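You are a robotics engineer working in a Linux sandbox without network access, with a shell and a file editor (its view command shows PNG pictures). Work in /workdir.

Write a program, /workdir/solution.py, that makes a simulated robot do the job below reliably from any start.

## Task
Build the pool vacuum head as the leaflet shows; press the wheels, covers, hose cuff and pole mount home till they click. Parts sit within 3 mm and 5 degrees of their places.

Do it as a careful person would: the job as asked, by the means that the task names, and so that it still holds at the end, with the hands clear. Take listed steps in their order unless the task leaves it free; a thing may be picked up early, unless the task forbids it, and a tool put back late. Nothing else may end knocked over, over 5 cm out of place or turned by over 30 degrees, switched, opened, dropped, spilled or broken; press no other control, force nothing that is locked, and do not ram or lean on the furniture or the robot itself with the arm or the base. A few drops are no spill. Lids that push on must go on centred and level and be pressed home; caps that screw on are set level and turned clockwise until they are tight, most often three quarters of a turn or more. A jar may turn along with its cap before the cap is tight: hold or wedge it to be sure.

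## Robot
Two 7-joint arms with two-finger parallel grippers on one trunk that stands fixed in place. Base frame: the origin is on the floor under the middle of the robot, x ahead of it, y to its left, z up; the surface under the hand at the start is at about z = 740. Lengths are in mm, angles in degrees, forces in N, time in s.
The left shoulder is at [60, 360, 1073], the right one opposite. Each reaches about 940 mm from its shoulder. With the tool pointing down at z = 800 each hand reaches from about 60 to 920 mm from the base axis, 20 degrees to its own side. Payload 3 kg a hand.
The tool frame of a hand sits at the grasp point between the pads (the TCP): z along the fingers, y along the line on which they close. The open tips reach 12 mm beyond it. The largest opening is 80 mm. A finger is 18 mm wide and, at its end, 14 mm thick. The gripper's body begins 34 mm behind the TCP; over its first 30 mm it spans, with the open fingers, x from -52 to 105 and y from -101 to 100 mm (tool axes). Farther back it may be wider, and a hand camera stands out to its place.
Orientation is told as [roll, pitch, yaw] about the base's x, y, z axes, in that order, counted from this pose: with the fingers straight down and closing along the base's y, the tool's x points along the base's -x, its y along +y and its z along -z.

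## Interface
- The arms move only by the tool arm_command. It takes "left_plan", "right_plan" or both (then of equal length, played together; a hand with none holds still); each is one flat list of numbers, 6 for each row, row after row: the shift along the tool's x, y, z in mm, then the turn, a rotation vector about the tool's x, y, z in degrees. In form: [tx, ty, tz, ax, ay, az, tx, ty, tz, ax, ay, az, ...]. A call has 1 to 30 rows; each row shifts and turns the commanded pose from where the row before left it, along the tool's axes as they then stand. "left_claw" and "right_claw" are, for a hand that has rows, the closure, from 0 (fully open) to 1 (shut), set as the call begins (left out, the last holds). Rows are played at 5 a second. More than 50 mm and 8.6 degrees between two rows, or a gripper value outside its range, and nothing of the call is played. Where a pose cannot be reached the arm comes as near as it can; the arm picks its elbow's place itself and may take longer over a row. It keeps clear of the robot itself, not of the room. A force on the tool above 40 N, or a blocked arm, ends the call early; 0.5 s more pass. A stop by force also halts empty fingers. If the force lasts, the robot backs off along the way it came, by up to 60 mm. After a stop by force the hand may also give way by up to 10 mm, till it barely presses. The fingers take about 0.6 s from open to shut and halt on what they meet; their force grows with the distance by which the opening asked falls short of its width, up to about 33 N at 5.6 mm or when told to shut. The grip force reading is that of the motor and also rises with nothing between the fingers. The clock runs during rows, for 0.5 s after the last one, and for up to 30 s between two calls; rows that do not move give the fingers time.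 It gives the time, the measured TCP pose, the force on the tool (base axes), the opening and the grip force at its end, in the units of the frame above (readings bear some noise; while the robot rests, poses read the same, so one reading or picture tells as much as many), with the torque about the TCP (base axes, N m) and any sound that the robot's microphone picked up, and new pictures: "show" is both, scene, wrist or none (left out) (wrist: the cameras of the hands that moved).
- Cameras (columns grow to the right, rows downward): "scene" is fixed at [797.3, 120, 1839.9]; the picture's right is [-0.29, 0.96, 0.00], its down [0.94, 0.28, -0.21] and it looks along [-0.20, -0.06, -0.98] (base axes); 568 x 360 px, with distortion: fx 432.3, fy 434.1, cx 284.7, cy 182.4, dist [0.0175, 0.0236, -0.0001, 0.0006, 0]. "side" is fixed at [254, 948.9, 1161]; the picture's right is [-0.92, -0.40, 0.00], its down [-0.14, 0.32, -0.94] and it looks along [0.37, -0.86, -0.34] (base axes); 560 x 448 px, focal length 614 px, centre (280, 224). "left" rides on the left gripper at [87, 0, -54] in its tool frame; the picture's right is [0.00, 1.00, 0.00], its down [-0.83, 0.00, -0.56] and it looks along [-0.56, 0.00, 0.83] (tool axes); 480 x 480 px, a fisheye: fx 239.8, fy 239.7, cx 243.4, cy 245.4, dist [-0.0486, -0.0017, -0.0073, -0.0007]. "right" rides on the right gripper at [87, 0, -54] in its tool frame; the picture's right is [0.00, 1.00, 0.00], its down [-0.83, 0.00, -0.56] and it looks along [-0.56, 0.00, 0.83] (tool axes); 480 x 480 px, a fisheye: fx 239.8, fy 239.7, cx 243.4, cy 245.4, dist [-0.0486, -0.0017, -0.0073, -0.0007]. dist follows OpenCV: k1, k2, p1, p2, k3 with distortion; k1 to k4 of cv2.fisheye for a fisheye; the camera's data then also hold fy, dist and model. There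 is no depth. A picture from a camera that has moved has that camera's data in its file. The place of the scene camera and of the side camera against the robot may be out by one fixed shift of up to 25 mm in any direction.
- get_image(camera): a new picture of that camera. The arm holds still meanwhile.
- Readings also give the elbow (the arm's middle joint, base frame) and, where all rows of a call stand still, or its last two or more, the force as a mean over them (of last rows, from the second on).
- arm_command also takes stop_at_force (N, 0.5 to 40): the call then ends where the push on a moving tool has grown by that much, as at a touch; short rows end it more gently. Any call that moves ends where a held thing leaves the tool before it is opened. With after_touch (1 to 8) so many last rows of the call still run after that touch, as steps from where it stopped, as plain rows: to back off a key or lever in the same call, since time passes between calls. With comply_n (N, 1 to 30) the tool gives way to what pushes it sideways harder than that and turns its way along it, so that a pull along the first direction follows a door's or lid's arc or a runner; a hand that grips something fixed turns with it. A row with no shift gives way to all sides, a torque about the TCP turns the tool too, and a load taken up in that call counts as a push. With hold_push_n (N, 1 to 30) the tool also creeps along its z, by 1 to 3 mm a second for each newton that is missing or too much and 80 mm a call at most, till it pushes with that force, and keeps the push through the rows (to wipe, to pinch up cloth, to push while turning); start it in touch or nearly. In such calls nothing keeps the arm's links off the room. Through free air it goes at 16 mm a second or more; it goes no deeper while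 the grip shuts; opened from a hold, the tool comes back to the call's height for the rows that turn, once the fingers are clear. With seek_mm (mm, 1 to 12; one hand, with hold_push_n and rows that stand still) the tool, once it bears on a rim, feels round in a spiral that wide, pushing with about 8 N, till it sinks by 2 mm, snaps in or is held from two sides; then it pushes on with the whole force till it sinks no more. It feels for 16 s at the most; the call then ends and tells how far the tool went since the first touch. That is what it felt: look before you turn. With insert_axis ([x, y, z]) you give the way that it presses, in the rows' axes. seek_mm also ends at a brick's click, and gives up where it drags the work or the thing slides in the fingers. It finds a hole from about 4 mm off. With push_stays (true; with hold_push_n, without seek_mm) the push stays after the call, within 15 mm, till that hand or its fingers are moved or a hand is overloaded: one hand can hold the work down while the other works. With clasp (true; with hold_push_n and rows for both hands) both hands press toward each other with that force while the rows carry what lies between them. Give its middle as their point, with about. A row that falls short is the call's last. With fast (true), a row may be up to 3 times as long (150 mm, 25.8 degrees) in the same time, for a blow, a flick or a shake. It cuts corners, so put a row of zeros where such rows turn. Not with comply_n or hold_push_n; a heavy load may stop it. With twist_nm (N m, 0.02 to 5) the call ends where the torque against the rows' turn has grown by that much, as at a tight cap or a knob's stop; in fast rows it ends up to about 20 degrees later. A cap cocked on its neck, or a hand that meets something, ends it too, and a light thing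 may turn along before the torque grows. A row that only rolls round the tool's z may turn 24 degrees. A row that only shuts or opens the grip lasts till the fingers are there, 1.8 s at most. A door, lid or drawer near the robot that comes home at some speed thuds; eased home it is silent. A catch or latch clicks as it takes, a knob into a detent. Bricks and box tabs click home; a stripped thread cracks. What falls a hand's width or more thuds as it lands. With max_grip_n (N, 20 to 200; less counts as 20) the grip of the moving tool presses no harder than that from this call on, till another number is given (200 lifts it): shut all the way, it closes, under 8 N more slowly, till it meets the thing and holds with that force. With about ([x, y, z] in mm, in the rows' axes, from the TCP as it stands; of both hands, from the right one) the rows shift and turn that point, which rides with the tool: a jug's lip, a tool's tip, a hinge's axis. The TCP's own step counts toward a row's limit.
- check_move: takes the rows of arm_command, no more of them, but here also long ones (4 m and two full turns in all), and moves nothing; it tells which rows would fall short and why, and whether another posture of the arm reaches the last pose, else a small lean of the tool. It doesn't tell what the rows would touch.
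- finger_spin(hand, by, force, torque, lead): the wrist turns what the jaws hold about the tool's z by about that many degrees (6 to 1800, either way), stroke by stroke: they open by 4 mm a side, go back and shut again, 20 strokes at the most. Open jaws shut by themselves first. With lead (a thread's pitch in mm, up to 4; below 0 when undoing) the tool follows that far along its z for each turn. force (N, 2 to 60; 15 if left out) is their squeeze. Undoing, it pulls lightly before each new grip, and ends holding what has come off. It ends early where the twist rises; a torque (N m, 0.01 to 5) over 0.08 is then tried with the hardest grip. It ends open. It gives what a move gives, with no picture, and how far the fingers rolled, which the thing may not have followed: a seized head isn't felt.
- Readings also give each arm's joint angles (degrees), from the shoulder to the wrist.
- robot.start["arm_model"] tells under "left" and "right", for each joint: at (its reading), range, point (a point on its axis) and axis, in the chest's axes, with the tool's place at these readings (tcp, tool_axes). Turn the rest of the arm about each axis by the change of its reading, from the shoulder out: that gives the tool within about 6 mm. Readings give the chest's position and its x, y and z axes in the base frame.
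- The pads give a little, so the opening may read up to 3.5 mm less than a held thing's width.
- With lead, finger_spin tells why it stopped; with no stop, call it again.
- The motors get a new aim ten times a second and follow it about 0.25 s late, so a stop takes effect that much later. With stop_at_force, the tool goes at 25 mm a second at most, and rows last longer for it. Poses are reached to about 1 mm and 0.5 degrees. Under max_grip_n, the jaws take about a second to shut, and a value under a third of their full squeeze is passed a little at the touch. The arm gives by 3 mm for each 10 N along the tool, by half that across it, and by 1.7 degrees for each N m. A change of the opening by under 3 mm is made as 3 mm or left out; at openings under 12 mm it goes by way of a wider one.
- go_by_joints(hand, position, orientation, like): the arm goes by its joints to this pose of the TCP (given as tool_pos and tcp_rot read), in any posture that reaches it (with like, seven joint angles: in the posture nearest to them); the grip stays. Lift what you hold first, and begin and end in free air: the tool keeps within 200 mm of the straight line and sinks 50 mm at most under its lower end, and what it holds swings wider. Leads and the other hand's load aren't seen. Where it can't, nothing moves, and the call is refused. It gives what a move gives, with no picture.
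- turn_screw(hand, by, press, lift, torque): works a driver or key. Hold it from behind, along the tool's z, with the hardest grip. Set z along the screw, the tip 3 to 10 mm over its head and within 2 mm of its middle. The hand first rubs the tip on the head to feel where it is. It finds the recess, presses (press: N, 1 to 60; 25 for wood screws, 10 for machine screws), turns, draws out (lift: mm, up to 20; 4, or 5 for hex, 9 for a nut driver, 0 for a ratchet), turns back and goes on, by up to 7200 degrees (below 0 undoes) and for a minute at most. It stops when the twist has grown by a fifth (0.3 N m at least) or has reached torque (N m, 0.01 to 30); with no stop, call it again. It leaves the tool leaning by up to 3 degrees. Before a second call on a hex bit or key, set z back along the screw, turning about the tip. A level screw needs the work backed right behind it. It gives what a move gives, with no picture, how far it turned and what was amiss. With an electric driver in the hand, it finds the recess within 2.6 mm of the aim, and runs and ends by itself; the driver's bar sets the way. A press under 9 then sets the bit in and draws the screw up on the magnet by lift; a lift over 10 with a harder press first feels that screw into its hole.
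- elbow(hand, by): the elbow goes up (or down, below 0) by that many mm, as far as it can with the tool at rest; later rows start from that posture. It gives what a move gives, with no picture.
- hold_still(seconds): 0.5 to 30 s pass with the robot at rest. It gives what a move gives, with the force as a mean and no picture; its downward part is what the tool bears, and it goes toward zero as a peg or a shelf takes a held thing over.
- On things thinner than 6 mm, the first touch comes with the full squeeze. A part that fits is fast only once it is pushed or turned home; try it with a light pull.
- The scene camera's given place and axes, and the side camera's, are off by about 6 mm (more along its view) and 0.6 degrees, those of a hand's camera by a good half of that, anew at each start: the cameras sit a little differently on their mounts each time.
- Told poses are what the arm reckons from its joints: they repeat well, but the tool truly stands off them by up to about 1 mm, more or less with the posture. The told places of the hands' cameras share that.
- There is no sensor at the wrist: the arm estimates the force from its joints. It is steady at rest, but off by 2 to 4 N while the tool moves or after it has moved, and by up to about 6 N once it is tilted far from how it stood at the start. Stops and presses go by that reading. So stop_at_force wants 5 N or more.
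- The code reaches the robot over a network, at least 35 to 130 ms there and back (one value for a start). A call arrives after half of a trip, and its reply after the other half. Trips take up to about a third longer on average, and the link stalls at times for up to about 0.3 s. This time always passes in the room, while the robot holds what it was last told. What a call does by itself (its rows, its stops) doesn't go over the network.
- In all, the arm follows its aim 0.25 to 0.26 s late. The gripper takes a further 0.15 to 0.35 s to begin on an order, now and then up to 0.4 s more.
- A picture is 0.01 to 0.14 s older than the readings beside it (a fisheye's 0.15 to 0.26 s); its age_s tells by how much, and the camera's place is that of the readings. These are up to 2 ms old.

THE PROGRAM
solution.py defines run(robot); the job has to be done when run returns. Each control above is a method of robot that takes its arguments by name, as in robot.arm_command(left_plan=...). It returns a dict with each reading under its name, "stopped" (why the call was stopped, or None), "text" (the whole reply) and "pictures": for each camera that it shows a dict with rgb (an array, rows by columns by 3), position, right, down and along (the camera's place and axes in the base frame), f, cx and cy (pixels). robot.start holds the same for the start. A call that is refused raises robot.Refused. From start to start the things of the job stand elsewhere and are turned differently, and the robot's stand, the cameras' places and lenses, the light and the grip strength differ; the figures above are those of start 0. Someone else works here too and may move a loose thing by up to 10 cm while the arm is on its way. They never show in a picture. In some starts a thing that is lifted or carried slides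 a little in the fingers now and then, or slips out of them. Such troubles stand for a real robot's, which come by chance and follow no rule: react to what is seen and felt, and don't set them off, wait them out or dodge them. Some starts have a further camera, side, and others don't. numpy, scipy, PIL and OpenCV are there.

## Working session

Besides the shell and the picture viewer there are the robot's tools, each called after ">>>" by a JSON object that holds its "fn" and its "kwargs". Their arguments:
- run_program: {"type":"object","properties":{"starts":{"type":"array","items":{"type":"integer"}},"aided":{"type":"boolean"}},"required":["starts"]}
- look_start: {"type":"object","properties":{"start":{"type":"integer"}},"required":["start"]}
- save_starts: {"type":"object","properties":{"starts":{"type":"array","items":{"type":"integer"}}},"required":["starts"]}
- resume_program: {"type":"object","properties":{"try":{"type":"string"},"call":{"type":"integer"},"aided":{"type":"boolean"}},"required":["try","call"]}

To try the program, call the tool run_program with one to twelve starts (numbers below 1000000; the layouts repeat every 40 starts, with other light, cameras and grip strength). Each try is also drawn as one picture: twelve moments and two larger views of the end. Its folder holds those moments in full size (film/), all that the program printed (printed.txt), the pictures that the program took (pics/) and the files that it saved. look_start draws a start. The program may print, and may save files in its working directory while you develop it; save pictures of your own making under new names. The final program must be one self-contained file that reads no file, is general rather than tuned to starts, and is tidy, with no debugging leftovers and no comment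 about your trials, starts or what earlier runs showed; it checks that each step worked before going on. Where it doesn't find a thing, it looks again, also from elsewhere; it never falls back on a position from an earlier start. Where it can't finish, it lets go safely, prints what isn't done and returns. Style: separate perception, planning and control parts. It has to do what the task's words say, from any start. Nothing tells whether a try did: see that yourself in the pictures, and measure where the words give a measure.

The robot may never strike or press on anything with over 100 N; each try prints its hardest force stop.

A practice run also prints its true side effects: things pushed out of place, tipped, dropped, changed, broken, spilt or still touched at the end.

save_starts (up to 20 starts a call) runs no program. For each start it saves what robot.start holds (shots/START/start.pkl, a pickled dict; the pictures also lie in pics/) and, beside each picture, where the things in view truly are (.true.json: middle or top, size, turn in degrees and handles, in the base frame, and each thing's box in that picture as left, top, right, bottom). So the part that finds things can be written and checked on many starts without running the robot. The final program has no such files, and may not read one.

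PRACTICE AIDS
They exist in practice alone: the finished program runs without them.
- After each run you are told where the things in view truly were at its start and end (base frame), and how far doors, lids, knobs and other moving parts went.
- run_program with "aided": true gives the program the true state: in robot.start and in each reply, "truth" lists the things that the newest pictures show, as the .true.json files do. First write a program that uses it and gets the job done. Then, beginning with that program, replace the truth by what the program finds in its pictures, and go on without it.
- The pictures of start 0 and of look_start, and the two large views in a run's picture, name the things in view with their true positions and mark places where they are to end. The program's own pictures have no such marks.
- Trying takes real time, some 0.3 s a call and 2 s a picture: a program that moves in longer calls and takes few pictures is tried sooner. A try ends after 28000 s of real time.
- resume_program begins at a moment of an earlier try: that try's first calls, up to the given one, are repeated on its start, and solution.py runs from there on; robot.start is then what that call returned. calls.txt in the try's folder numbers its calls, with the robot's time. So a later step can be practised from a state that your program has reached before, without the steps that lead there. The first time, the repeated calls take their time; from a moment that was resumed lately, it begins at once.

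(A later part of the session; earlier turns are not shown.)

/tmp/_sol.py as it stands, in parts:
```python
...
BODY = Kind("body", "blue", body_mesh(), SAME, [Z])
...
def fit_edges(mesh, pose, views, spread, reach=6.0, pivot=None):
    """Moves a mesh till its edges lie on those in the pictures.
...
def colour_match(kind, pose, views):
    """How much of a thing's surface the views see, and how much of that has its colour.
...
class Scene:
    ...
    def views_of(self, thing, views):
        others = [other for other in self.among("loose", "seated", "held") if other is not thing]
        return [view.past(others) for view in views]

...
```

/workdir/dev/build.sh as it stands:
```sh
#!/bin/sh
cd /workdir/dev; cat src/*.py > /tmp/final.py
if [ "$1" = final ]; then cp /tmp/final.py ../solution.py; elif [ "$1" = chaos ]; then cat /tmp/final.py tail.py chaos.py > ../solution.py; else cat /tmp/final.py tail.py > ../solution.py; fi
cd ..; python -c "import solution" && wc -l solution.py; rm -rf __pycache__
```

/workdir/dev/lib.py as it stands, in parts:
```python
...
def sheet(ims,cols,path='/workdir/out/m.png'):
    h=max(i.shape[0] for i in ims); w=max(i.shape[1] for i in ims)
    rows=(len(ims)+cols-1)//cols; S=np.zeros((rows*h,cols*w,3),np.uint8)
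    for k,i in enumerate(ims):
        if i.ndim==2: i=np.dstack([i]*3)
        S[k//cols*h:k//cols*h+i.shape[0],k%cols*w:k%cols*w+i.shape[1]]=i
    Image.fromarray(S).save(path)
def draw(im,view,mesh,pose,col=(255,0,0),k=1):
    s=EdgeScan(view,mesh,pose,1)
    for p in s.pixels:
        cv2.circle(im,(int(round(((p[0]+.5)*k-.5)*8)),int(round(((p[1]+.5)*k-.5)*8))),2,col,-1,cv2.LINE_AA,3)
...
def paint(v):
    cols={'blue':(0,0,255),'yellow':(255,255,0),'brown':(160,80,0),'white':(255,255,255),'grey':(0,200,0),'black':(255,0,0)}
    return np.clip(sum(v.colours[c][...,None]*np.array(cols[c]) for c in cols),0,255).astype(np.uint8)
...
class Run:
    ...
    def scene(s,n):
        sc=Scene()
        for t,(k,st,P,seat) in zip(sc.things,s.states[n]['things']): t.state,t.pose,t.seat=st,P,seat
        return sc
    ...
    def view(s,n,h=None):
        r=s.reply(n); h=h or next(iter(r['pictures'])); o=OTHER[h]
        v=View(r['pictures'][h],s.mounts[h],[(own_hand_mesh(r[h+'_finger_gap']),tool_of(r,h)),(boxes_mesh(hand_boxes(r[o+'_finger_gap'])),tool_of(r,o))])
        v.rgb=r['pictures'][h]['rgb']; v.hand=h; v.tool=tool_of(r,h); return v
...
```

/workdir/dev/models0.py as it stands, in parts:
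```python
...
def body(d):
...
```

```bash
cd /workdir/dev; cat src/60_job.py; cat tail.py chaos.py lib.py ed.py mock.py
```

```text
# ======================================================================================
# The job
# ======================================================================================

class Job:
    """Builds the vacuum head part by part, planning each step from how things stand."""

    SURVEY = [(480, 120), (730, 120), (730, 420), (480, 420)]
    MOST_STEPS = 24   # for one part

    def __init__(self, robot):
        self.scene = Scene()
        self.rig = Rig(robot, self.scene)
        self.failed_picks = []
        self.headings = itertools.count(0, 137)

    def build(self):
        scene = self.scene
        if not self.persist(self.take_stock, lambda: scene.among("loose")[2:], 3):
            return
        for count in range(sum(len(kind.seats) for kind in LEAFLET_ORDER)):
            if not self.persist(self.advance, lambda: len(scene.among("seated")) > count, self.MOST_STEPS):
                return

    def persist(self, step, done, most):
        """Repeats a step, whatever sets it back, till the aim is reached; tells whether it was."""
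        for _ in range(most):
            try:
                step()
            except Setback as setback:
                print(f"Setback: {setback}.")
            if done():
                return True
        return False

    def advance(self):
        """Does the next step that brings the leaflet's next part nearer to its seat."""
        if self.scene.body.state == "lost":
            return self.look_for(self.scene.body)
        if not self.rig.holds:
            return self.pick(next(kind for kind in LEAFLET_ORDER if self.scene.free_seats(kind)))
        (hand, hold), = self.rig.holds.items()
        planner = PartPlanner(self.rig.arms, self.scene, hold.thing)
        hold.tries -= 1
        if hold.tries >= 0:
            direct = planner.insertion(hand, hold.grasp)
            handover = planner.handover(hand, hold.grasp) if direct.cost > planner.HANDOVER else Choice()
            if direct.cost <= min(handover.cost, planner.DETOUR + 10):
                return self.insert(hand, direct)
            if handover.cost <= planner.DETOUR + 10:
                return self.hand_over(hand, handover, planner)
        return self.set_down(hand, planner.set_down(hand, hold.grasp))

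    def finish(self):
        """Lays down what is still held, clears the hands and says what is not done."""
        for hand, hold in list(self.rig.holds.items()):
            planner = PartPlanner(self.rig.arms, self.scene, hold.thing)
            self.persist(lambda: self.set_down(hand, planner.set_down(hand, hold.grasp)),
                         lambda: hand not in self.rig.holds, 2)
        for hand in OTHER:
            self.persist(lambda: self.rig.park(hand), lambda: True, 1)
        missing = [f"{len(self.scene.free_seats(kind))} x {kind.name}"
                   for kind in LEAFLET_ORDER if self.scene.free_seats(kind)]
        print("Not fitted: " + ", ".join(missing) + "." if missing else "The vacuum head is built.")

    # Looking

    def survey(self):
        """Views of the whole bench from above, for each hand."""
        views = {hand: [] for hand in OTHER}
        for hand in list(self.rig.holds) or OTHER:
            for x, y in self.SURVEY:
                self.rig.travel(hand, shift(x, y if hand == "left" else -y, TABLE + 310) @ TOOL_DOWN)
                views[hand] += self.rig.look(hand)
        return views

    def view_of(self, hand, target, height, heading):
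        obstacles = Obstacles(self.scene.besides())
        tool = next(viewpoints(self.rig.arms[hand], self.rig.boxes(hand), obstacles, target, height, heading), None)
        if tool is None:
            raise Setback(f"the {hand} hand can't look there")
        self.rig.travel(hand, tool)
        return self.rig.look(hand)[0]

    def take_stock(self):
        """Finds the body and the leaflet, calibrates both cameras on the body, then finds the rest."""
        scene, views = self.scene, self.survey()
        scene.search(views["left"] + views["right"], [scene.body, scene.leaflet])
        if scene.body.state == "lost":
            raise Setback("the body is not in sight")
        for hand in ("right", "left"):
            views[hand] += self.calibrate(hand, views[hand])
            for view in views[hand]:
                view.pose = view.told @ self.rig.mounts[hand]
        views = views["left"] + views["right"]
        scene.follow(scene.body, views[-3:])
        scene.search(views)
        scene.search(views, thorough=True)

    def calibrate(self, hand, far_views):
        """Finds a camera's mount from close views of the body, in which the body has to lie still."""
        body = self.scene.body
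        for _ in range(3):
            views = [self.view_of(hand, body.pose[:3, 3], 150, heading) for heading in (-95, 0, 95)]
            for used in (views + best_views(far_views, body.pose, 2), views):
                mount, misfit = camera_mount(used, body.pose)
                if misfit < 3:
                    self.rig.mounts[hand] = mount
                    return views
            body.state = "lost"
            self.look_for(body)
        raise Setback(f"the {hand} camera's views don't agree")

    def look_for(self, thing):
        """Searches round a lost thing's last place from several sides, then the whole bench."""
        views = []
        if thing.pose is not None:
            place = np.r_[np.clip(thing.pose[:2, 3], (380, -560), (850, 560)), TABLE]
            hand = next(iter(self.rig.holds), "left" if place[1] > 0 else "right")
            for height in (230, 170, 170):
                with suppress(Setback):
                    views.append(self.view_of(hand, place, height, next(self.headings) % 240 - 120))
                    self.scene.review(views[-1], but=[thing])
                if len(views) > 1:
                    self.scene.search(views, [thing], around(place, 200), thorough=True)
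                if thing.state != "lost":
                    return
        views += sum(self.survey().values(), [])
        self.scene.search(views, thorough=True)
        if thing.state == "lost":
            raise Setback(f"a {thing.kind.name} is nowhere to be seen")

    def see_hold(self, hand, views, height=None):
        """Measures how the part sits in the hand; a grasp that can't be made out is given up."""
        hold = self.rig.holds[hand]
        if not hold.see(self.rig.tool(hand), views, height):
            hold.tries = 0
            raise Setback(f"the {hold.thing.kind.name} can't be made out in the fingers")

    # Steps

    def pick(self, kind):
        rig, scene = self.rig, self.scene
        loose, lost = ([thing for thing in scene.among(state) if thing.kind is kind] for state in ("loose", "lost"))
        if lost:
            self.persist(lambda: self.look_for(lost[0]), lambda: True, 1)
            loose = [thing for thing in scene.among("loose") if thing.kind is kind]
        plans = {thing: PartPlanner(rig.arms, scene, thing).pick(thing.pose, banned=self.failed_picks)
                 for thing in loose}
        thing = min(plans, key=lambda one: plans[one].cost, default=None)
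        if thing is None or plans[thing].cost == np.inf:
            raise Setback(f"no {kind.name} can be taken")
        choice, planned = plans[thing], thing.pose
        hand, grasp, tool, views = choice.hand, choice.grasp, choice.tool, []
        self.failed_picks.append((hand, tool))
        rig.travel(hand, gate_of(tool), tool)
        rig.set_jaws(hand, jaw_gap(grasp))
        with rig.way_back(hand):
            for distance in (30, 0):
                views += rig.look(hand)
                if not (scene.follow(thing, views[-1:]) and scene.follow(thing, views, 2.0)):
                    scene.review(views[-1])
                    raise Setback(f"the {kind.name} is no longer where it was")
                scene.review(views[-1], but=[thing])
                tool = kind.nearest_twin(thing.pose, planned) @ inv(planned) @ choice.tool
                planner = PartPlanner(rig.arms, scene, thing)
                if planner.reach_cost(hand, tool, gate_of(tool), jaw_gap(grasp), 0.3) == np.inf:
                    raise Setback(f"the way to the {kind.name} is not free")
                rig.reach(hand, backed(tool, distance), pace=15 if distance else 3, touch=7)
            self.close_on(hand, thing, thing.pose, grasp)
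        self.failed_picks.pop()
        rig.reach(hand, raised(rig.tool(hand), GATE), touch=20)

    def close_on(self, hand, thing, pose, grasp):
        """Shuts the fingers on a part seen at this pose; if they don't find its width, they open again."""
        rig = self.rig
        rig.set_jaws(hand, 0)
        if abs(rig.gap(hand) + 0.7 - grasp.width) > 3.5:
            rig.set_jaws(hand, jaw_gap(grasp))
            raise Setback(f"the fingers missed the {thing.kind.name}")
        rig.holds[hand] = Hold.taken(thing, pose, rig.tool(hand), grasp, rig.gap(hand))
        thing.state = "held"

    def hand_over(self, giver, choice, planner):
        """Passes the part to the other hand in the air, which takes it by other faces."""
        rig, taker = self.rig, choice.hand
        hold, grasp = rig.holds[giver], Grasp(choice.tool, choice.grasp.width)
        place = planner.meeting_place(giver, hold.grasp, grasp)
        if place is None:
            hold.tries = 0
            raise Setback("there is no room for a handover")
        rig.travel(giver, place @ hold.grasp.pose)
        rig.travel(taker, backed(place @ grasp.pose, GATE), place @ grasp.pose)
        rig.set_jaws(taker, jaw_gap(grasp))
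        with rig.way_back(taker):
            self.see_hold(giver, rig.look(giver))
            if room_between(hold.grasp, grasp) < 1:
                raise Setback(f"the {hold.thing.kind.name} has slid in the fingers")
            rig.reach(taker, backed(hold.thing.pose @ grasp.pose, 28), touch=7)
            seen = fit_edges(hold.thing.kind.mesh, hold.thing.pose, rig.look(giver, taker), [2.0] * 6, 10)
            pose = hold.thing.kind.nearest_twin(seen.pose, hold.thing.pose)
            rig.reach(taker, pose @ grasp.pose, pace=4, touch=7)
            self.close_on(taker, hold.thing, pose, grasp)
            rig.release(giver, PLAY)
            rig.reach(giver, backed(rig.tool(giver), GATE))

    def set_down(self, hand, choice):
        rig, thing = self.rig, self.rig.holds[hand].thing
        if choice.cost == np.inf:
            raise Setback(f"there is no room to lay the {thing.kind.name} down")
        rig.travel(hand, raised(choice.tool, GATE), choice.tool)
        self.scene.review(rig.look(hand)[0])
        if PartPlanner(rig.arms, self.scene, thing).crowding(choice.tool @ inv(choice.grasp.pose)):
            raise Setback("something lies in the way")
        rig.glide(hand, raised(choice.tool, 12), touch=7)
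        rig.glide(hand, raised(choice.tool, -12), pace=1.5, touch=6)
        rig.release(hand, PLAY)
        self.scene.place(thing, thing.pose)
        rig.reach(hand, gate_of(rig.tool(hand)))

    def insert(self, hand, choice):
        """Lines the part up over its seat, feels it in, presses it home, lets go and checks it."""
        rig, scene, hold = self.rig, self.scene, self.rig.holds[hand]
        kind, clicks = hold.thing.kind, rig.clicks

        def seat():
            return scene.body.pose @ kind.seats[choice.seat]

        def home():
            return kind.nearest_twin(seat(), hold.thing.pose) @ hold.grasp.pose

        def height():
            return hold.thing.pose[2, 3] - seat()[2, 3]

        rig.travel(hand, raised(choice.tool, GATE), choice.tool)
        with rig.way_back(hand):
            for above in (kind.rims[0] + 7, kind.rims[0] + 2.5):
                self.see_over_body(hand)
                planner = PartPlanner(rig.arms, scene, hold.thing)
                if planner.seat_cost(hand, home(), hold.grasp, -0.5) == np.inf:
                    raise Setback(f"the {kind.name} can't be brought to its seat as it is")
                rig.reach(hand, raised(home(), above), pace=12, touch=7)
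            for attempt in range(4):
                rig.glide(hand, raised(home(), height()), raised(home(), -3), pace=1.0, touch=6)
                if attempt and height() > 0.6 * kind.rims[-1]:
                    rig.seek(hand)
                if kind.clicks and height() < 0.6 * kind.rims[-1]:
                    self.press(hand, raised(rig.tool(hand), -height()), clicks)
                if rig.clicks > clicks or height() < (1.0 if kind.clicks else 2.0):
                    break
                rim = min(kind.rims, key=lambda rim: abs(rim - height()))
                error = height() - rim
                rig.glide(hand, raised(rig.tool(hand), max(-error, 0) + 3.5), pace=3)
                self.see_over_body(hand, hold.thing.pose[2, 3] - error if abs(error) < 3.5 else None)
            else:
                hold.tries = 0
                raise Setback(f"the {kind.name} would not go in")
        rig.release(hand, 8)
        hold.thing.state, hold.thing.seat = "seated", choice.seat
        self.check_seated(hand, hold.thing, rig.clicks > clicks)

    def see_over_body(self, hand, height=None):
        """Measures the part in the hand and the body under it in one picture."""
        view, = self.rig.look(hand)
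        self.see_hold(hand, [view], height)
        self.scene.follow(self.scene.body, [view], 4.0)
        self.scene.review(view, but=[self.scene.body])
        if self.scene.body.state == "lost":
            raise Setback("the body is no longer where it was")

    def press(self, hand, home, clicks):
        """Presses down, harder the second time, till there are more clicks than these."""
        for force in (22, 33):
            if self.rig.clicks == clicks:
                self.rig.glide(hand, raised(home, -14), pace=1.0, touch=force)

    def check_seated(self, hand, thing, clicked):
        """Lifts the open hand off a part. It has to be there, and if it didn't click, be seen to lie deep."""
        rig, scene = self.rig, self.scene
        views = [] if clicked else rig.look(hand)
        rig.reach(hand, raised(rig.tool(hand), GATE))
        views += rig.look(hand)
        scene.follow(scene.body, views[-1:], 4.0)
        if scene.is_missing(thing, views[-1]) if clicked else not scene.sits(thing, views):
            thing.state = "lost"
            scene.search(views, [thing], around(thing.pose[:3, 3], 40), thorough=True)
            raise Setback(f"the {thing.kind.name} is not in its seat")


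def run(robot):
    job = Job(robot)
    job.build()
    job.finish()


# ---- development trace (not part of the final program) ----
import pickle, time, traceback
_run = run
_T = {'f': None, 'clock': 0, 'n': 0}
def _p(*a):
    print(f"{_T['clock']:6.1f} #{_T['n']:<3}", *a, file=_T['f'], flush=True)
def _r(v, n=1): return ' '.join(f'{x:.{n}f}' for x in np.ravel(v))
def _e(kind, pose):
    tr = _T.get('truth') or []; tr = tr['things'] if isinstance(tr, dict) else tr
    c = [t for t in tr if t['name'] == {'weight': 'ballast weight', 'cover': 'weight cover'}.get(kind.name, kind.name)]
    if not c or not kind.seats: return ''
    t = min(c, key=lambda t: np.linalg.norm(pose[:3, 3] - t['centre']))
    return f" err {_r(pose[:3, 3] - t['centre'], 0)} tilt {t.get('tilt')}"
class _Tap:
    def __init__(s, robot):
        s._r = robot; s.start = robot.start; s.Refused = robot.Refused; s.log = open('log.pkl', 'wb')
        pickle.dump(('start', {}, {k: v for k, v in robot.start.items() if k != 'pictures'}), s.log)
    def __getattr__(s, name):
        def f(**k):
            job = _T['job']; state = dict(things=[(t.kind.name, t.state, None if t.pose is None else t.pose.copy(), t.seat) for t in job.scene.things], mounts=dict(job.rig.mounts), holds={h: (o.grasp.pose, o.anchor) for h, o in job.rig.holds.items()})
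            try: r = getattr(s._r, name)(**k)
            except s.Refused as e:
                _p('REFUSED', name, str(e)[:200]); pickle.dump((name, k, str(e)), s.log); raise
            _T['n'] += 1; _T['clock'] = r['clock']
            c = dict(r); c['pictures'] = {h: dict(p, rgb=cv2.imencode('.png', p['rgb'])[1]) for h, p in r['pictures'].items()}
            pickle.dump((name, k, c, state), s.log); s.log.flush()
            if r.get('truth'): _T['truth'] = r['truth']
            extra = [l for l in r['text'].split('\n') if not l.startswith(('left', 'right', 'chest', 'clock', 'stopped', 'picture'))]
            if r['stopped'] and 'as was asked' not in r['stopped']: extra.append(r['stopped'])
            if extra: _p('   text', name, extra)
            return r
        return f
def _wrap(cls, name, before=None, after=None):
    old = getattr(cls, name) if cls else globals()[name]
    def f(*a, **k):
        b = before(*a, **k) if before else None
        r = old(*a, **k)
        if after: after(r, b, *a, **k)
        return r
    setattr(cls, name, f) if cls else globals().__setitem__(name, f)
def _trace():
    _wrap(Job, '__init__', lambda s, r: _T.__setitem__('job', s))
    _wrap(Rig, 'seek', None, lambda r, b, s, h: _p('   seek', s.readings['stopped'], 'part in body', _r((inv(s.scene.body.pose) @ s.holds[h].thing.pose)[:3, 3])))
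    _wrap(Job, 'pick', lambda s, k: _p('PICK', k.name))
    _wrap(Job, 'insert', lambda s, h, c: _p('INSERT', h, 'seat', c.seat, f'cost {c.cost:.1f} lean {lean_of(c.tool):.0f}'))
    _wrap(Job, 'hand_over', lambda s, h, c, p: _p('HANDOVER', h, f'cost {c.cost:.1f}'))
    _wrap(Job, 'set_down', lambda s, h, c: _p('SETDOWN', h))
    _wrap(Job, 'look_for', lambda s, t: _p('LOOKFOR', t.kind.name))
    _wrap(Job, 'close_on', None, lambda r, b, s, h, t, P, g: _p('   closed', h, _r(s.rig.tool(h)[:3, 3]), f'lean {lean_of(s.rig.tool(h)):.0f} gap', s.rig.gap(h), 'off', _r(pose_step(inv(g.pose) @ s.rig.holds[h].anchor))))
    _wrap(Setback, '__init__', lambda s, m: _p('SETBACK', m))
    _wrap(None, 'camera_mount', None, lambda r, b, v, p: _p('   mount', len(v), _r(pose_step(r[0]), 2), f'misfit {r[1]:.1f}'))
    _wrap(None, 'find', None, lambda r, b, k, v, kn, a, t: _p('   find', k[0].name, len(k), 'thorough' * t, [f'{o.kind.name} {_r(o.pose[:3, 3], 0)} up {_r(o.pose[2, :3])} q{o.quality:.2f}{_e(o.kind, o.pose)}' for o in r]))
    _wrap(None, 'sight_lying', None, lambda r, *a: _T.__setitem__('q', r.quality))
    _wrap(Scene, 'follow', lambda s, t, *a: t.pose, lambda r, b, s, t, v, *a: _p('   follow', t.kind.name, len(v), r, f"q{_T['q']:.2f}", _r(t.pose[:3, 3]), 'd', _r((t.pose - b)[:3, 3]), f'{gap_between(b, t.pose)[1]:.1f}deg', _e(t.kind, t.pose)))
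    _wrap(None, 'fit_edges', None, lambda r, *a: _T.setdefault('s', []).append(r.support))
    _wrap(Hold, 'see', lambda s, *a: (_T.__setitem__('s', []), s.anchor)[1], lambda r, b, s, *a: _p('   hold', r, _r(pose_step(inv(b) @ s.grasp.pose)), 'SLID' * (b is not s.anchor), 'sup', _r(_T['s'][::2], 2)))
    _wrap(None, 'sight', None, lambda r, *a: _T.__setitem__('sight', r))
    _wrap(Scene, 'sits', None, lambda r, b, s, t, v: _p('   sits', r, f"q{_T['sight'].quality:.2f}", _r(pose_step(inv(s.body.pose @ t.kind.seats[t.seat]) @ _T['sight'].pose))))
    _wrap(None, 'colour_match', None, lambda r, *a: _T.__setitem__('cm', r))
    _wrap(Scene, 'is_missing', None, lambda r, b, s, t, v: (r or t.state == 'seated') and _p('   missing', t.kind.name, t.state, r, _r(_T['cm'], 2)))
    def glided(r, b, s, h, *g, **k):
        if not r or k.get('pace', 25) < 2:
            hold = s.holds.get(h); hs = ''
            if hold: hs = 'part in body ' + _r((inv(s.scene.body.pose) @ hold.thing.pose)[:3, 3])
            _p('   glide', h, 'ran' if r else 'STOP', k, 'to goal', _r((g[-1] - s.tool(h))[:3, 3]), hs)
    _wrap(Rig, 'glide', None, glided)
def run(robot):
    global print
    _T['f'] = open('trace.txt', 'w'); _pr = print; print = lambda *a, **k: None if str(a[0]).startswith('Setback') else _pr(*a, **k); _trace(); t = time.process_time()
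    try: _run(_Tap(robot))
    except Exception: _p(traceback.format_exc()); raise
    finally: _p('END cpu', round(time.process_time() - t))

# ---- development stress test: lets parts fall on purpose ----
_insert = Job.insert
_drops = {}
def _chaos_insert(s, hand, choice):
    rng = _T.setdefault('rng', np.random.default_rng(int(abs(s.scene.body.pose[0, 3]) * 1000)))
    thing = s.rig.holds[hand].thing
    if _drops.get(thing, 0) < (1 if len(thing.kind.seats) > 2 else 2) and rng.random() < 0.85:
        _drops[thing] = _drops.get(thing, 0) + 1
        at = choice.tool[:3, 3] + [*rng.normal(0, 22, 2), GATE + rng.uniform(0, 30)]
        tool = turn(np.r_[rng.normal(0, 8, 2), rng.normal(0, 20)]) @ choice.tool; tool[:3, 3] = at
        s.rig.travel(hand, tool); s.rig.release(hand, 25)
        thing.state, thing.pose[2, 3] = 'lost', TABLE + 10
        raise Setback('CHAOS drop of ' + thing.kind.name)
    return _insert(s, hand, choice)
Job.insert = _chaos_insert
def _chaos_build(s):
    if not s.persist(s.take_stock, lambda: s.scene.among('loose')[2:], 3): return
    for count in range(12):
        if not s.persist(s.advance, lambda: len(s.scene.among('seated')) > count, 16):
            kind = next(k for k in LEAFLET_ORDER if s.scene.free_seats(k)); _p('CHAOS GIVE UP', kind.name); print('GIVE UP', kind.name)
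            if s.rig.holds: return
            t = next(t for t in s.scene.among('lost', 'loose') if t.kind is kind); t.seat = s.scene.free_seats(kind)[0]; t.state = 'seated'
Job.build = _chaos_build
import glob,pickle,json,time,sys,os
src=''.join(open(f).read() for f in sorted(glob.glob('/workdir/dev/src/*.py')))
open('/tmp/_sol.py','w').write(src)
exec(compile(src,'/tmp/_sol.py','exec'))
from PIL import Image
def survey_of(n): return pickle.load(open(f'/workdir/runs/008_start{n}/survey.pkl','rb'))
def truth_of(n):
    out={}
    for f in glob.glob(f'/workdir/shots/{n%40}/pics/*.true.json'):
        d=json.load(open(f)); d=d['things'] if isinstance(d,dict) and 'things' in d else d
        for t in d: out[(t['name'],tuple(t['centre']))]=t
    return list(out.values())
def sheet(ims,cols,path='/workdir/out/m.png'):
    h=max(i.shape[0] for i in ims); w=max(i.shape[1] for i in ims)
    rows=(len(ims)+cols-1)//cols; S=np.zeros((rows*h,cols*w,3),np.uint8)
    for k,i in enumerate(ims):
        if i.ndim==2: i=np.dstack([i]*3)
        S[k//cols*h:k//cols*h+i.shape[0],k%cols*w:k%cols*w+i.shape[1]]=i
    Image.fromarray(S).save(path)
def draw(im,view,mesh,pose,col=(255,0,0),k=1):
    s=EdgeScan(view,mesh,pose,1)
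    for p in s.pixels:
        cv2.circle(im,(int(round(((p[0]+.5)*k-.5)*8)),int(round(((p[1]+.5)*k-.5)*8))),2,col,-1,cv2.LINE_AA,3)
MT={'left':step_pose(np.array([-0.91,-3.57,-7.94,-0.27,0.34,0.21])),'right':step_pose(np.array([1.6,1.68,2.8,-0.03,-0.19,0.1]))}
def tool_of(r,h): 
    T=shift(*r[h+'_tool_pos']); T[:3,:3]=Rotation.from_euler('xyz',r[h+'_tcp_rot'],degrees=True).as_matrix()@TOOL_DOWN[:3,:3]; return T
def view_of(h,r,mount=np.eye(4)): return View(r['pictures'][h],mount,[(own_hand_mesh(r[h+'_finger_gap']),tool_of(r,h))])
def paint(v):
    cols={'blue':(0,0,255),'yellow':(255,255,0),'brown':(160,80,0),'white':(255,255,255),'grey':(0,200,0),'black':(255,0,0)}
    return np.clip(sum(v.colours[c][...,None]*np.array(cols[c]) for c in cols),0,255).astype(np.uint8)
STARTS=[4, 6, 20, 22, 29, 36, 37, 39, 0, 17, 11,3]
NAMES={'vacuum head body':BODY,'ballast weight':WEIGHT,'wheel':WHEEL,'weight cover':COVER,'hose cuff':CUFF,'pole mount':POLE_MOUNT,'wheel holder':HOLDER,'leaflet':LEAFLET}
def true_pose(t):
    k=NAMES[t['name']]; c=t['centre']; R=turn(Z,t['yaw'])
    if k in (BODY,HOLDER,LEAFLET): return shift(c[0],c[1],740)@R
    if k is CUFF: return shift(*c)@R@turn(Y,94)
    if k is POLE_MOUNT: return shift(*c)@R@turn(X,89)
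    return shift(*c)@R
def err_of(thing,truth):
    c=[t for t in truth if NAMES[t['name']] is thing.kind]
    if not c: return None
    t=min(c,key=lambda t:np.linalg.norm(true_pose(t)[:3,3]-thing.pose[:3,3])); P=true_pose(t)
    Q=thing.kind.nearest_twin(thing.pose,P)
    return np.round(Q[:3,3]-P[:3,3],1), round(gap_between(P,Q)[1],1), t.get('tilt')
def log_of(folder):
    out=[]; f=open(f'/workdir/runs/{folder}/log.pkl','rb')
    while True:
        try: e=pickle.load(f)
        except Exception: break
        if isinstance(e[2],str): continue
        out.append(e)
    return out
def reply_of(log,n):
    r=dict(log[n][2]); r['pictures']={h:dict(p,rgb=cv2.imdecode(p['rgb'],1)) for h,p in r['pictures'].items()}; return r
def zoom(view,rgb,point,half=70,k=4):
    c=np.rint(view.project(np.asarray(point,float))).astype(int); x0,y0=np.clip(c-half,0,480-2*half)
    return cv2.resize(rgb,None,fx=k,fy=k,interpolation=cv2.INTER_CUBIC),(slice(y0*k,(y0+2*half)*k),slice(x0*k,(x0+2*half)*k))
KINDS={k.name:k for k in LEAFLET_ORDER+[BODY,HOLDER,LEAFLET]}
class Run:
    def __init__(s,folder):
        s.log=log_of(folder); p=f'/workdir/runs/{folder}/states.pkl'
        s.states=pickle.load(open(p,'rb')) if os.path.exists(p) else {n-1:e[3] for n,e in enumerate(s.log) if len(e)>3}
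        s.mounts=s.states[max(s.states)]['mounts']
    def scene(s,n):
        sc=Scene()
        for t,(k,st,P,seat) in zip(sc.things,s.states[n]['things']): t.state,t.pose,t.seat=st,P,seat
        return sc
    def reply(s,n): return reply_of(s.log,n)
    def view(s,n,h=None):
        r=s.reply(n); h=h or next(iter(r['pictures'])); o=OTHER[h]
        v=View(r['pictures'][h],s.mounts[h],[(own_hand_mesh(r[h+'_finger_gap']),tool_of(r,h)),(boxes_mesh(hand_boxes(r[o+'_finger_gap'])),tool_of(r,o))])
        v.rgb=r['pictures'][h]['rgb']; v.hand=h; v.tool=tool_of(r,h); return v
    def looks(s): return [n for n,e in enumerate(s.log) if n and e[2]['pictures'] and n in s.states]
    def crop(s,n,point,things=(),half=70,k=4,h=None):
        v=s.view(n,h); im,sl=zoom(v,v.rgb,point,half,k)
        for mesh,P in things: draw(im,v,mesh,P,k=k)
        return im[sl]
def sub(path, old, new, count=1):
    s=open(path).read(); assert s.count(old)>=1, (path, old); open(path,'w').write(s.replace(old,new,count))
def between(path, a, b, new):
    s=open(path).read(); i=s.index(a); j=s.index(b,i) if b else len(s); open(path,'w').write(s[:i]+new+s[j:])
G,M,C,F,P,K,J=[f'/workdir/dev/src/{n}.py' for n in ('10_geometry','20_models','30_camera','32_find','40_planning','50_control','60_job')]
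from lib import *
import lib
class Mock:
    class Refused(Exception): pass
    def __init__(s,n):
        s.start=pickle.load(open(f'/workdir/shots/{n}/start.pkl','rb')); s.r=dict(s.start); s.job=None; s.calls=0; s.gj=0; s.worst=0
        s.arms={h:Arm(s.start['arm_model'][h],s.start['chest position']) for h in OTHER}
    def set(s,h,T,like):
        q=s.arms[h].posture(T,np.array(like))[0]
        if q is None: print('    MOCK unreachable',h,T[:3,3].round()); return
        s.r[h+'_tool_pos']=T[:3,3].tolist(); s.r[h+'_joint angles']=q.tolist()
        with warnings.catch_warnings(action='ignore'): s.r[h+'_tcp_rot']=Rotation.from_matrix((T@TOOL_DOWN)[:3,:3]).as_euler('xyz',degrees=True).tolist()
    def rep(s): s.calls+=1; s.r['stopped']=None; s.r['text']=''; return dict(s.r)
    def go_by_joints(s,hand,position,orientation,like):
        s.r[hand+'_tool_pos']=position; s.r[hand+'_tcp_rot']=orientation; s.r[hand+'_joint angles']=like; s.gj+=1; return s.rep()
    def arm_command(s,**k):
        for h in OTHER:
            if h+'_plan' in k:
                T=tool_of(s.r,h); rows=np.reshape(k[h+'_plan'],(-1,6))
                for row in rows: T=T@step_pose(row)
                if rows.any(): s.set(h,T,s.r[h+'_joint angles'])
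                if h+'_claw' in k:
                    s.r[h+'_finger_gap']=80*(1-k[h+'_claw']) if k[h+'_claw']<1 else s.width-0.5; s.r[h+'_grasp_force']=30
        return s.rep()
Rig.look=lambda s,*h:[None]*len(h)
Scene.follow=lambda s,*a,**k:True
Scene.review=lambda s,*a,**k:None
Rig.seek=lambda s,h:None
Scene.sits=lambda s,*a:True
Scene.is_missing=lambda s,*a:False
Hold.see=lambda s,*a:True
lib.fit_edges=lambda m,p,*a:Fit(p)
class J(Job):
    def take_stock(s):
        tr=truth_of(s.n)
        if not any(t['name']=='leaflet' for t in tr): tr.append(dict(name='leaflet',centre=[1000,40,873],yaw=-90))
        for t in tr:
            th=next(x for x in s.scene.things if x.kind is NAMES[t['name']] and x.state=='lost'); P=true_pose(t)
            if th.kind is WHEEL and t['centre'][2]>760: P=P@turn(X,75)
            s.scene.place(th,P)
        s.survey()
        for h in OTHER:
            for hd in (-95,0,95): s.view_of(h,s.scene.body.pose[:3,3],150,hd)
    def close_on(s,h,t,P,g): s.rig.robot.width=g.width; s.out.append(f' {t.kind.name[:3]}' *(not s.rig.holds)+h[0].upper()+str(round(lean_of(s.rig.tool(h)))if not s.rig.holds else '')); super().close_on(h,t,P,g)
    def set_down(s,h,c):
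        s.out.append('_'); t=s.rig.holds[h].thing; super().set_down(h,c); t.pose=c.tool@inv(c.grasp.pose)
    def look_for(s,t): raise Setback('look_for '+t.kind.name)
    def insert(s,h,c): s.out.append(f'>{c.cost:.0f}'); super().insert(h,c)
if __name__=='__main__':
  for n in map(int,sys.argv[1:]):
    t0=time.time(); m=Mock(n); j=J(m); j.n=n; j.out=[]; j.MOST_STEPS=6
    j.build(); print(n,f'{time.time()-t0:.0f}s',m.calls,m.gj,''.join(j.out)); j.finish(); sys.stdout.flush()
```

```bash
cd /workdir/dev; ./build.sh; ls ../runs
```

```text
1849 solution.py
003_start22
004_start3
005_start3
006_start3
007_start3
008_start0
008_start11
008_start17
008_start20
008_start22
008_start29
008_start3
008_start36
008_start37
008_start39
008_start4
008_start6
009_start3
010_start1
010_start2
010_start46
011_start2
012_start2
013_start20
013_start39
013_start46
013_start5
013_start7
013_start9
```

>>> {"fn": "run_program", "kwargs": {"starts": [48,50,52,53,54,55], "aided": true}}

```text
start 48: the program ran to its end; ended at 647 s after 271 calls; force stops 0; side effects: none; picture: runs/014_start48/film.png
truly, at the start (base frame, mm): vacuum head body middle [610.0, 0.0, 755.0], turned -90.0 degrees; ballast weight middle [597.0, -505.0, 748.0], turned 131.0 degrees; ballast weight middle [406.0, -130.0, 748.0], turned -34.0 degrees; ballast weight middle [571.0, -316.0, 748.0], turned 96.0 degrees; ballast weight middle [565.0, -440.0, 748.0], turned 81.0 degrees; wheel middle [409.0, 68.0, 754.0], turned 86.0 degrees; wheel middle [450.0, 240.0, 754.0], turned -76.0 degrees; wheel middle [529.0, 371.0, 754.0], turned -177.0 degrees; wheel middle [423.0, -36.0, 754.0], turned 171.0 degrees; weight cover middle [710.0, -343.0, 750.0], turned -81.0 degrees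; weight cover middle [769.0, -210.0, 750.0], turned -174.0 degrees; hose cuff middle [822.0, 274.0, 761.0], turned -116.0 degrees; pole mount middle [778.0, 142.0, 754.0], turned 33.0 degrees; wheel holder middle [590.0, 255.0, 758.0], turned -90.0 degrees
truly, at the end (base frame, mm): vacuum head body middle [611.0, -1.0, 755.0], turned -89.0 degrees; ballast weight middle [577.0, -69.0, 761.0], turned 91.0 degrees; ballast weight middle [643.0, 67.0, 761.0], turned 91.0 degrees; ballast weight middle [620.0, -38.0, 762.0], turned 93.0 degrees; ballast weight middle [646.0, -69.0, 761.0], turned -89.0 degrees; wheel middle [566.0, -123.0, 763.0], turned 90.0 degrees; wheel middle [563.0, 121.0, 763.0], turned -89.0 degrees; wheel middle [658.0, -122.0, 763.0], turned 90.0 degrees; wheel middle [655.0, 122.0, 763.0], turned 91.0 degrees; weight cover middle [710.0, -343.0, 750.0], turned -81.0 degrees; weight cover middle [769.0, -210.0, 750.0], turned -174.0 degrees; hose cuff middle [822.0, 274.0, 761.0], turned -116.0 degrees; pole mount middle [778.0, 142.0, 754.0], turned 33.0 degrees
Not fitted: 1 x weight, 2 x cover, 1 x hose cuff, 1 x pole mount.

start 50: the program ran to its end; ended at 1483 s after 710 calls; force stops 0; side effects: none; picture: runs/014_start50/film.png
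truly, at the start (base frame, mm): vacuum head body middle [662.0, 56.0, 755.0], turned -91.0 degrees; ballast weight middle [689.0, -198.0, 748.0], turned 69.0 degrees; ballast weight middle [504.0, -78.0, 748.0], turned -157.0 degrees; ballast weight middle [784.0, 16.0, 748.0], turned -159.0 degrees; ballast weight middle [674.0, -140.0, 748.0], turned 74.0 degrees; wheel middle [645.0, 413.0, 754.0], turned -82.0 degrees; wheel middle [771.0, 399.0, 754.0], turned 33.0 degrees; wheel middle [515.0, 37.0, 754.0], turned 152.0 degrees; wheel middle [760.0, 256.0, 754.0], turned -156.0 degrees; weight cover middle [668.0, -440.0, 750.0], turned -90.0 degrees; weight cover middle [778.0, -328.0, 750.0], turned -51.0 degrees; hose cuff middle [872.0, 453.0, 761.0], turned -7.0 degrees; pole mount middle [513.0, 194.0, 754.0], turned -24.0 degrees; wheel holder middle [640.0, 305.0, 758.0], turned -90.0 degrees
truly, at the end (base frame, mm): vacuum head body middle [665.0, 56.0, 755.0], turned -91.0 degrees; ballast weight middle [697.0, -12.0, 761.0], turned -91.0 degrees; ballast weight middle [699.0, 124.0, 761.0], turned -91.0 degrees; ballast weight middle [633.0, 125.0, 761.0], turned 89.0 degrees; ballast weight middle [630.0, -11.0, 761.0], turned -91.0 degrees; wheel middle [617.0, -65.0, 763.0], turned 89.0 degrees; wheel middle [709.0, -66.0, 763.0], turned 89.0 degrees; wheel middle [713.0, 177.0, 763.0], turned 89.0 degrees; wheel middle [621.0, 179.0, 763.0], turned -91.0 degrees; weight cover middle [664.0, -12.0, 763.0], turned 89.0 degrees; weight cover middle [442.0, -3.0, 750.0], turned -89.0 degrees; hose cuff middle [872.0, 453.0, 761.0], turned -7.0 degrees; pole mount middle [513.0, 194.0, 754.0], turned -24.0 degrees
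Not fitted: 1 x cover, 1 x hose cuff, 1 x pole mount.

start 52: the program ran to its end; ended at 1350 s after 649 calls; force stops 0; side effects: none; picture: runs/014_start52/film.png
truly, at the start (base frame, mm): vacuum head body middle [591.0, 53.0, 755.0], turned -90.0 degrees; ballast weight middle [565.0, -345.0, 748.0], turned 164.0 degrees; ballast weight middle [723.0, -99.0, 748.0], turned -145.0 degrees; ballast weight middle [390.0, -53.0, 748.0], turned -73.0 degrees; ballast weight middle [724.0, -15.0, 748.0], turned -102.0 degrees; wheel middle [590.0, 437.0, 754.0], turned -36.0 degrees; wheel middle [712.0, 410.0, 754.0], turned -114.0 degrees; wheel middle [858.0, 257.0, 754.0], turned -49.0 degrees; wheel middle [779.0, 336.0, 754.0], turned 57.0 degrees; weight cover middle [481.0, -201.0, 750.0], turned 159.0 degrees; weight cover middle [682.0, -310.0, 750.0], turned 46.0 degrees; hose cuff middle [425.0, 399.0, 761.0], turned -32.0 degrees; pole mount middle [819.0, 441.0, 754.0], turned -149.0 degrees; wheel holder middle [590.0, 305.0, 758.0], turned -90.0 degrees
truly, at the end (base frame, mm): vacuum head body middle [592.0, 54.0, 755.0], turned -91.0 degrees; ballast weight middle [625.0, -15.0, 761.0], turned -90.0 degrees; ballast weight middle [558.0, -13.0, 761.0], turned 89.0 degrees; ballast weight middle [559.0, 122.0, 761.0], turned -91.0 degrees; ballast weight middle [627.0, 121.0, 761.0], turned 89.0 degrees; wheel middle [545.0, -67.0, 763.0], turned -90.0 degrees; wheel middle [640.0, 176.0, 763.0], turned 89.0 degrees; wheel middle [548.0, 177.0, 763.0], turned 89.0 degrees; wheel middle [637.0, -68.0, 763.0], turned -90.0 degrees; weight cover middle [593.0, 122.0, 763.0], turned -91.0 degrees; weight cover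 middle [381.0, 20.0, 750.0], turned -180.0 degrees; hose cuff middle [425.0, 399.0, 761.0], turned -32.0 degrees; pole mount middle [820.0, 440.0, 754.0], turned -147.0 degrees; wheel holder middle [590.0, 305.0, 758.0], turned -90.0 degrees
Not fitted: 1 x cover, 1 x hose cuff, 1 x pole mount.

start 53: the program ran to its end; ended at 357 s after 148 calls; force stops 0; side effects: none; picture: runs/014_start53/film.png
truly, at the start (base frame, mm): vacuum head body middle [476.0, 97.0, 755.0], turned 91.0 degrees; ballast weight middle [710.0, 117.0, 748.0], turned -132.0 degrees; ballast weight middle [681.0, -7.0, 748.0], turned -149.0 degrees; ballast weight middle [809.0, 130.0, 748.0], turned 94.0 degrees; ballast weight middle [615.0, -32.0, 748.0], turned 3.0 degrees; wheel middle [687.0, 210.0, 754.0], turned 60.0 degrees; wheel middle [503.0, 366.0, 754.0], turned 129.0 degrees; wheel middle [572.0, 492.0, 754.0], turned 63.0 degrees; wheel middle [905.0, 456.0, 754.0], turned 173.0 degrees; weight cover middle [825.0, -207.0, 750.0], turned -41.0 degrees; weight cover middle [600.0, -330.0, 750.0], turned -79.0 degrees; hose cuff middle [774.0, -45.0, 761.0], turned 134.0 degrees; pole mount middle [713.0, 484.0, 754.0], turned 9.0 degrees; wheel holder middle [640.0, 355.0, 758.0], turned -90.0 degrees
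truly, at the end (base frame, mm): vacuum head body middle [477.0, 98.0, 755.0], turned 91.0 degrees; ballast weight middle [710.0, 117.0, 748.0], turned -132.0 degrees; ballast weight middle [681.0, -7.0, 748.0], turned -149.0 degrees; ballast weight middle [809.0, 130.0, 748.0], turned 94.0 degrees; ballast weight middle [615.0, -32.0, 748.0], turned 3.0 degrees; wheel middle [434.0, -25.0, 763.0], turned 91.0 degrees; wheel middle [526.0, -23.0, 763.0], turned 91.0 degrees; wheel middle [520.0, 221.0, 763.0], turned 92.0 degrees; wheel middle [905.0, 456.0, 755.0], turned 97.0 degrees; weight cover middle [825.0, -207.0, 750.0], turned -41.0 degrees; weight cover middle [600.0, -330.0, 750.0], turned -79.0 degrees; hose cuff middle [774.0, -45.0, 761.0], turned 134.0 degrees; pole mount middle [713.0, 484.0, 754.0], turned 9.0 degrees
Not fitted: 1 x wheel, 4 x weight, 2 x cover, 1 x hose cuff, 1 x pole mount.

start 54: the program ran to its end; ended at 1898 s after 942 calls; force stops 0; side effects: none; picture: runs/014_start54/film.png
truly, at the start (base frame, mm): vacuum head body middle [582.0, -13.0, 755.0], turned -172.0 degrees; ballast weight middle [747.0, 135.0, 748.0], turned 105.0 degrees; ballast weight middle [797.0, -48.0, 748.0], turned 105.0 degrees; ballast weight middle [547.0, -248.0, 748.0], turned -37.0 degrees; ballast weight middle [662.0, -353.0, 748.0], turned -62.0 degrees; wheel middle [537.0, 441.0, 754.0], turned -130.0 degrees; wheel middle [417.0, 252.0, 754.0], turned 52.0 degrees; wheel middle [601.0, 146.0, 754.0], turned -108.0 degrees; wheel middle [776.0, 444.0, 754.0], turned 159.0 degrees; weight cover middle [809.0, -234.0, 750.0], turned -91.0 degrees; weight cover middle [573.0, -449.0, 750.0], turned -2.0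 degrees; hose cuff middle [488.0, 132.0, 761.0], turned -11.0 degrees; pole mount middle [793.0, 247.0, 754.0], turned 135.0 degrees; wheel holder middle [640.0, 305.0, 758.0], turned -90.0 degrees
truly, at the end (base frame, mm): vacuum head body middle [584.0, -12.0, 755.0], turned -172.0 degrees; ballast weight middle [647.0, 32.0, 761.0], turned 8.0 degrees; ballast weight middle [511.0, 12.0, 761.0], turned 8.0 degrees; ballast weight middle [522.0, -56.0, 761.0], turned 9.0 degrees; ballast weight middle [656.0, -36.0, 761.0], turned 9.0 degrees; wheel middle [470.0, -75.0, 763.0], turned -172.0 degrees; wheel middle [456.0, 16.0, 763.0], turned -172.0 degrees; wheel middle [698.0, 51.0, 763.0], turned -172.0 degrees; wheel middle [711.0, -40.0, 763.0], turned -172.0 degrees; weight cover middle [517.0, -22.0, 763.0], turned 8.0 degrees; weight cover middle [651.0, -2.0, 763.0], turned -172.0 degrees; hose cuff middle [580.0, 13.0, 783.0], turned 70.0 degrees; pole mount middle [793.0, 247.0, 754.0], turned 135.0 degrees
Not fitted: 1 x pole mount.

start 55: the program ran to its end; ended at 1855 s after 862 calls; force stops 0; side effects: none; picture: runs/014_start55/film.png
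truly, at the start (base frame, mm): vacuum head body middle [510.0, 74.0, 755.0], turned 144.0 degrees; ballast weight middle [683.0, -170.0, 748.0], turned -86.0 degrees; ballast weight middle [718.0, -262.0, 748.0], turned -83.0 degrees; ballast weight middle [428.0, -134.0, 748.0], turned 160.0 degrees; ballast weight middle [617.0, -217.0, 748.0], turned 109.0 degrees; wheel middle [692.0, 292.0, 754.0], turned 51.0 degrees; wheel middle [771.0, 270.0, 754.0], turned -163.0 degrees; wheel middle [577.0, 471.0, 754.0], turned -156.0 degrees; wheel middle [748.0, 51.0, 754.0], turned -56.0 degrees; weight cover middle [594.0, -280.0, 750.0], turned -85.0 degrees; weight cover middle [414.0, -279.0, 750.0], turned -149.0 degrees; hose cuff middle [726.0, 162.0, 761.0], turned 94.0 degrees; pole mount middle [816.0, 464.0, 754.0], turned 11.0 degrees; wheel holder middle [590.0, 305.0, 758.0], turned -90.0 degrees; leaflet middle [941.0, 50.0, 873.0], turned -83.0 degrees
truly, at the end (base frame, mm): vacuum head body middle [510.0, 74.0, 755.0], turned 145.0 degrees; ballast weight middle [474.0, 141.0, 761.0], turned 145.0 degrees; ballast weight middle [435.0, 85.0, 761.0], turned 145.0 degrees; ballast weight middle [585.0, 63.0, 761.0], turned -35.0 degrees; ballast weight middle [547.0, 9.0, 761.0], turned 145.0 degrees; wheel middle [584.0, -33.0, 763.0], turned 145.0 degrees; wheel middle [637.0, 43.0, 763.0], turned 145.0 degrees; wheel middle [383.0, 106.0, 763.0], turned -35.0 degrees; wheel middle [436.0, 182.0, 763.0], turned -34.0 degrees; weight cover middle [566.0, 36.0, 763.0], turned -35.0 degrees; weight cover middle [383.0, -99.0, 750.0], turned -90.0 degrees; hose cuff middle [726.0, 162.0, 761.0], turned 94.0 degrees; pole mount middle [816.0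, 464.0, 754.0], turned 11.0 degrees; wheel holder middle [590.0, 305.0, 758.0], turned -90.0 degrees
Not fitted: 1 x cover, 1 x hose cuff, 1 x pole mount.
```

```bash
cd /workdir/runs; for s in 48 50 52 53 54 55; do echo "=== $s"; grep -E "SETBACK|END" 014_start$s/trace.txt | cut -c1-110 | awk '{k=$0; sub(/^ *[0-9.]+ #[0-9]+ +/,"",k); if(k==p){c++}else{if(p!="")print f, (c>1?"x" c:""); f=$0;p=k;c=1}} END{print f}'; done
```

```text
=== 48
 342.4 #142 SETBACK the wheel is no longer where it was 
 450.4 #189 SETBACK the weight slipped out of the fingers 
 610.7 #264 SETBACK the body is no longer where it was 
 619.6 #266 SETBACK the weight slipped out of the fingers 
 628.9 #270 SETBACK no weight can be taken x21
 646.4 #271 END cpu 100
=== 50
 606.0 #262 SETBACK the body is no longer where it was 
 635.6 #277 SETBACK a body is nowhere to be seen x2
 685.7 #299 SETBACK the body is no longer where it was 
 714.7 #314 SETBACK a body is nowhere to be seen 
 736.5 #324 SETBACK the body is no longer where it was 
 766.2 #339 SETBACK a body is nowhere to be seen x2
 887.9 #394 SETBACK the body is no longer where it was 
 913.1 #409 SETBACK a body is nowhere to be seen x22
1482.5 #710 END cpu 138
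=== 52
 221.7 #92  SETBACK the wheel slipped out of the fingers 
 668.6 #294 SETBACK the body is no longer where it was 
 685.0 #302 SETBACK the cover slipped out of the fingers 
 742.3 #331 SETBACK a body is nowhere to be seen 
 784.8 #350 SETBACK the cover is no longer where it was 
 828.8 #369 SETBACK the body is no longer where it was 
 854.3 #384 SETBACK a body is nowhere to be seen 
 874.6 #395 SETBACK the cover slipped out of the fingers 
 983.4 #445 SETBACK the body is no longer where it was 
1012.5 #460 SETBACK a body is nowhere to be seen x14
1350.4 #649 END cpu 146
=== 53
 337.9 #143 SETBACK the wheel slipped out of the fingers 
 345.8 #147 SETBACK no wheel can be taken x22
 357.2 #148 END cpu 63
=== 54
 550.9 #239 SETBACK the weight is not in its seat 
 573.6 #249 SETBACK the fingers missed the weight x3
 867.0 #389 SETBACK a body is nowhere to be seen x24
1897.9 #942 END cpu 162
=== 55
 401.8 #171 SETBACK the weight slipped out of the fingers 
 485.6 #207 SETBACK the body is no longer where it was 
 503.7 #213 SETBACK the weight slipped out of the fingers 
 551.3 #232 SETBACK the body is no longer where it was x7
 928.0 #400 SETBACK the weight slipped out of the fingers 
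1036.2 #433 SETBACK the weight would not go in 
1083.8 #454 SETBACK the body is no longer where it was x5
1313.1 #560 SETBACK a body is nowhere to be seen x22
1855.0 #861 END cpu 202
```

```bash
cd /workdir/runs; grep -E "follow body" 014_start50/trace.txt | cut -c1-100 | awk '{print $2,$6,$7}' | tr '\n' ';' | cut -c1-2500; echo; awk '$2>="#255" && $2<="#280" && length($2)==4' 014_start50/trace.txt | cut -c1-170 | head -50
```

```text
#31 True q0.74;#57 True q0.73;#59 True q0.70;#65 True q0.75;#69 True q0.48;#92 True q0.75;#94 True q0.84;#100 True q0.76;#127 True q0.68;#129 True q0.68;#136 True q0.68;#139 True q0.79;#162 True q0.83;#164 True q0.83;#171 True q0.88;#174 True q0.78;#182 True q0.85;#184 True q0.66;#190 True q0.67;#193 True q0.76;#195 True q0.80;#201 True q0.81;#203 True q0.53;#209 True q0.65;#221 True q0.75;#223 True q0.63;#229 True q0.70;#232 True q0.45;#234 True q0.41;#240 True q0.76;#242 True q0.39;#248 True q0.38;#252 True q0.30;#260 True q0.34;#262 False q0.20;#297 True q0.36;#299 False q0.20;#322 True q0.38;#324 False q0.28;#374 True q0.48;#376 True q0.63;#382 True q0.41;#394 False q0.26;

 595.1 #257    closed right 778.6 -327.1 757.1 lean 0 gap 31.8 off -0.0 -0.0 0.8 -0.0 0.2 -0.0
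 598.7 #258 INSERT right seat 1 cost 0.5 lean 0
 602.2 #260    hold True 0.1 0.0 0.7 -0.0 -0.2 0.2  sup 0.86 0.86
 602.2 #260    follow body 1 True q0.34 664.5 56.8 740.3 d 0.7 -0.1 0.1 0.1deg 
 606.0 #262    hold True 0.2 -0.1 0.6 -0.0 -0.1 0.2  sup 0.88 0.88
 606.0 #262    follow body 1 False q0.20 664.5 56.8 740.3 d 0.0 0.0 0.0 0.0deg 
 606.0 #262 SETBACK the body is no longer where it was
 608.9 #263 LOOKFOR body
 616.5 #267    find body 1 thorough []
 621.3 #269    find body 1 thorough []
 635.6 #277    find body 1 thorough []
 635.6 #277 SETBACK a body is nowhere to be seen
 635.6 #277 LOOKFOR body
```

```bash
cd /workdir/dev; cat > t.py <<'E'
from lib import *
R=Run('014_start50'); ims=[]
for n in (262,267,269):
    v=R.view(n); sc=R.scene(n-1)
    vv=sc.views_of(sc.body,[v])
    im=cv2.resize(v.rgb,None,fx=1.4,fy=1.4,interpolation=cv2.INTER_CUBIC); draw(im,vv[0],BODY.mesh,sc.body.pose,k=1.4)
    f=fit_edges(BODY.mesh,sc.body.pose,vv,[2,2,.5,.2,.2,1],6)
    print(n,f.support,f.count,colour_match(BODY,f.pose,vv))
    ims+= [im,cv2.resize(paint(v),None,fx=1.4,fy=1.4)]
sheet(ims[::2]+ims[1::2],3)
E
python t.py
```

```text
262 0.7620689057913962 306 (np.float64(0.12193866596639245), np.float64(0.9999999917991559))
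267 0.733051350185278 203 (np.float64(0.27649813360708847), np.float64(0.5161408544183487))
269 0.6783659914141238 252 (np.float64(0.12283323626883288), np.float64(0.9833316880924581))
```

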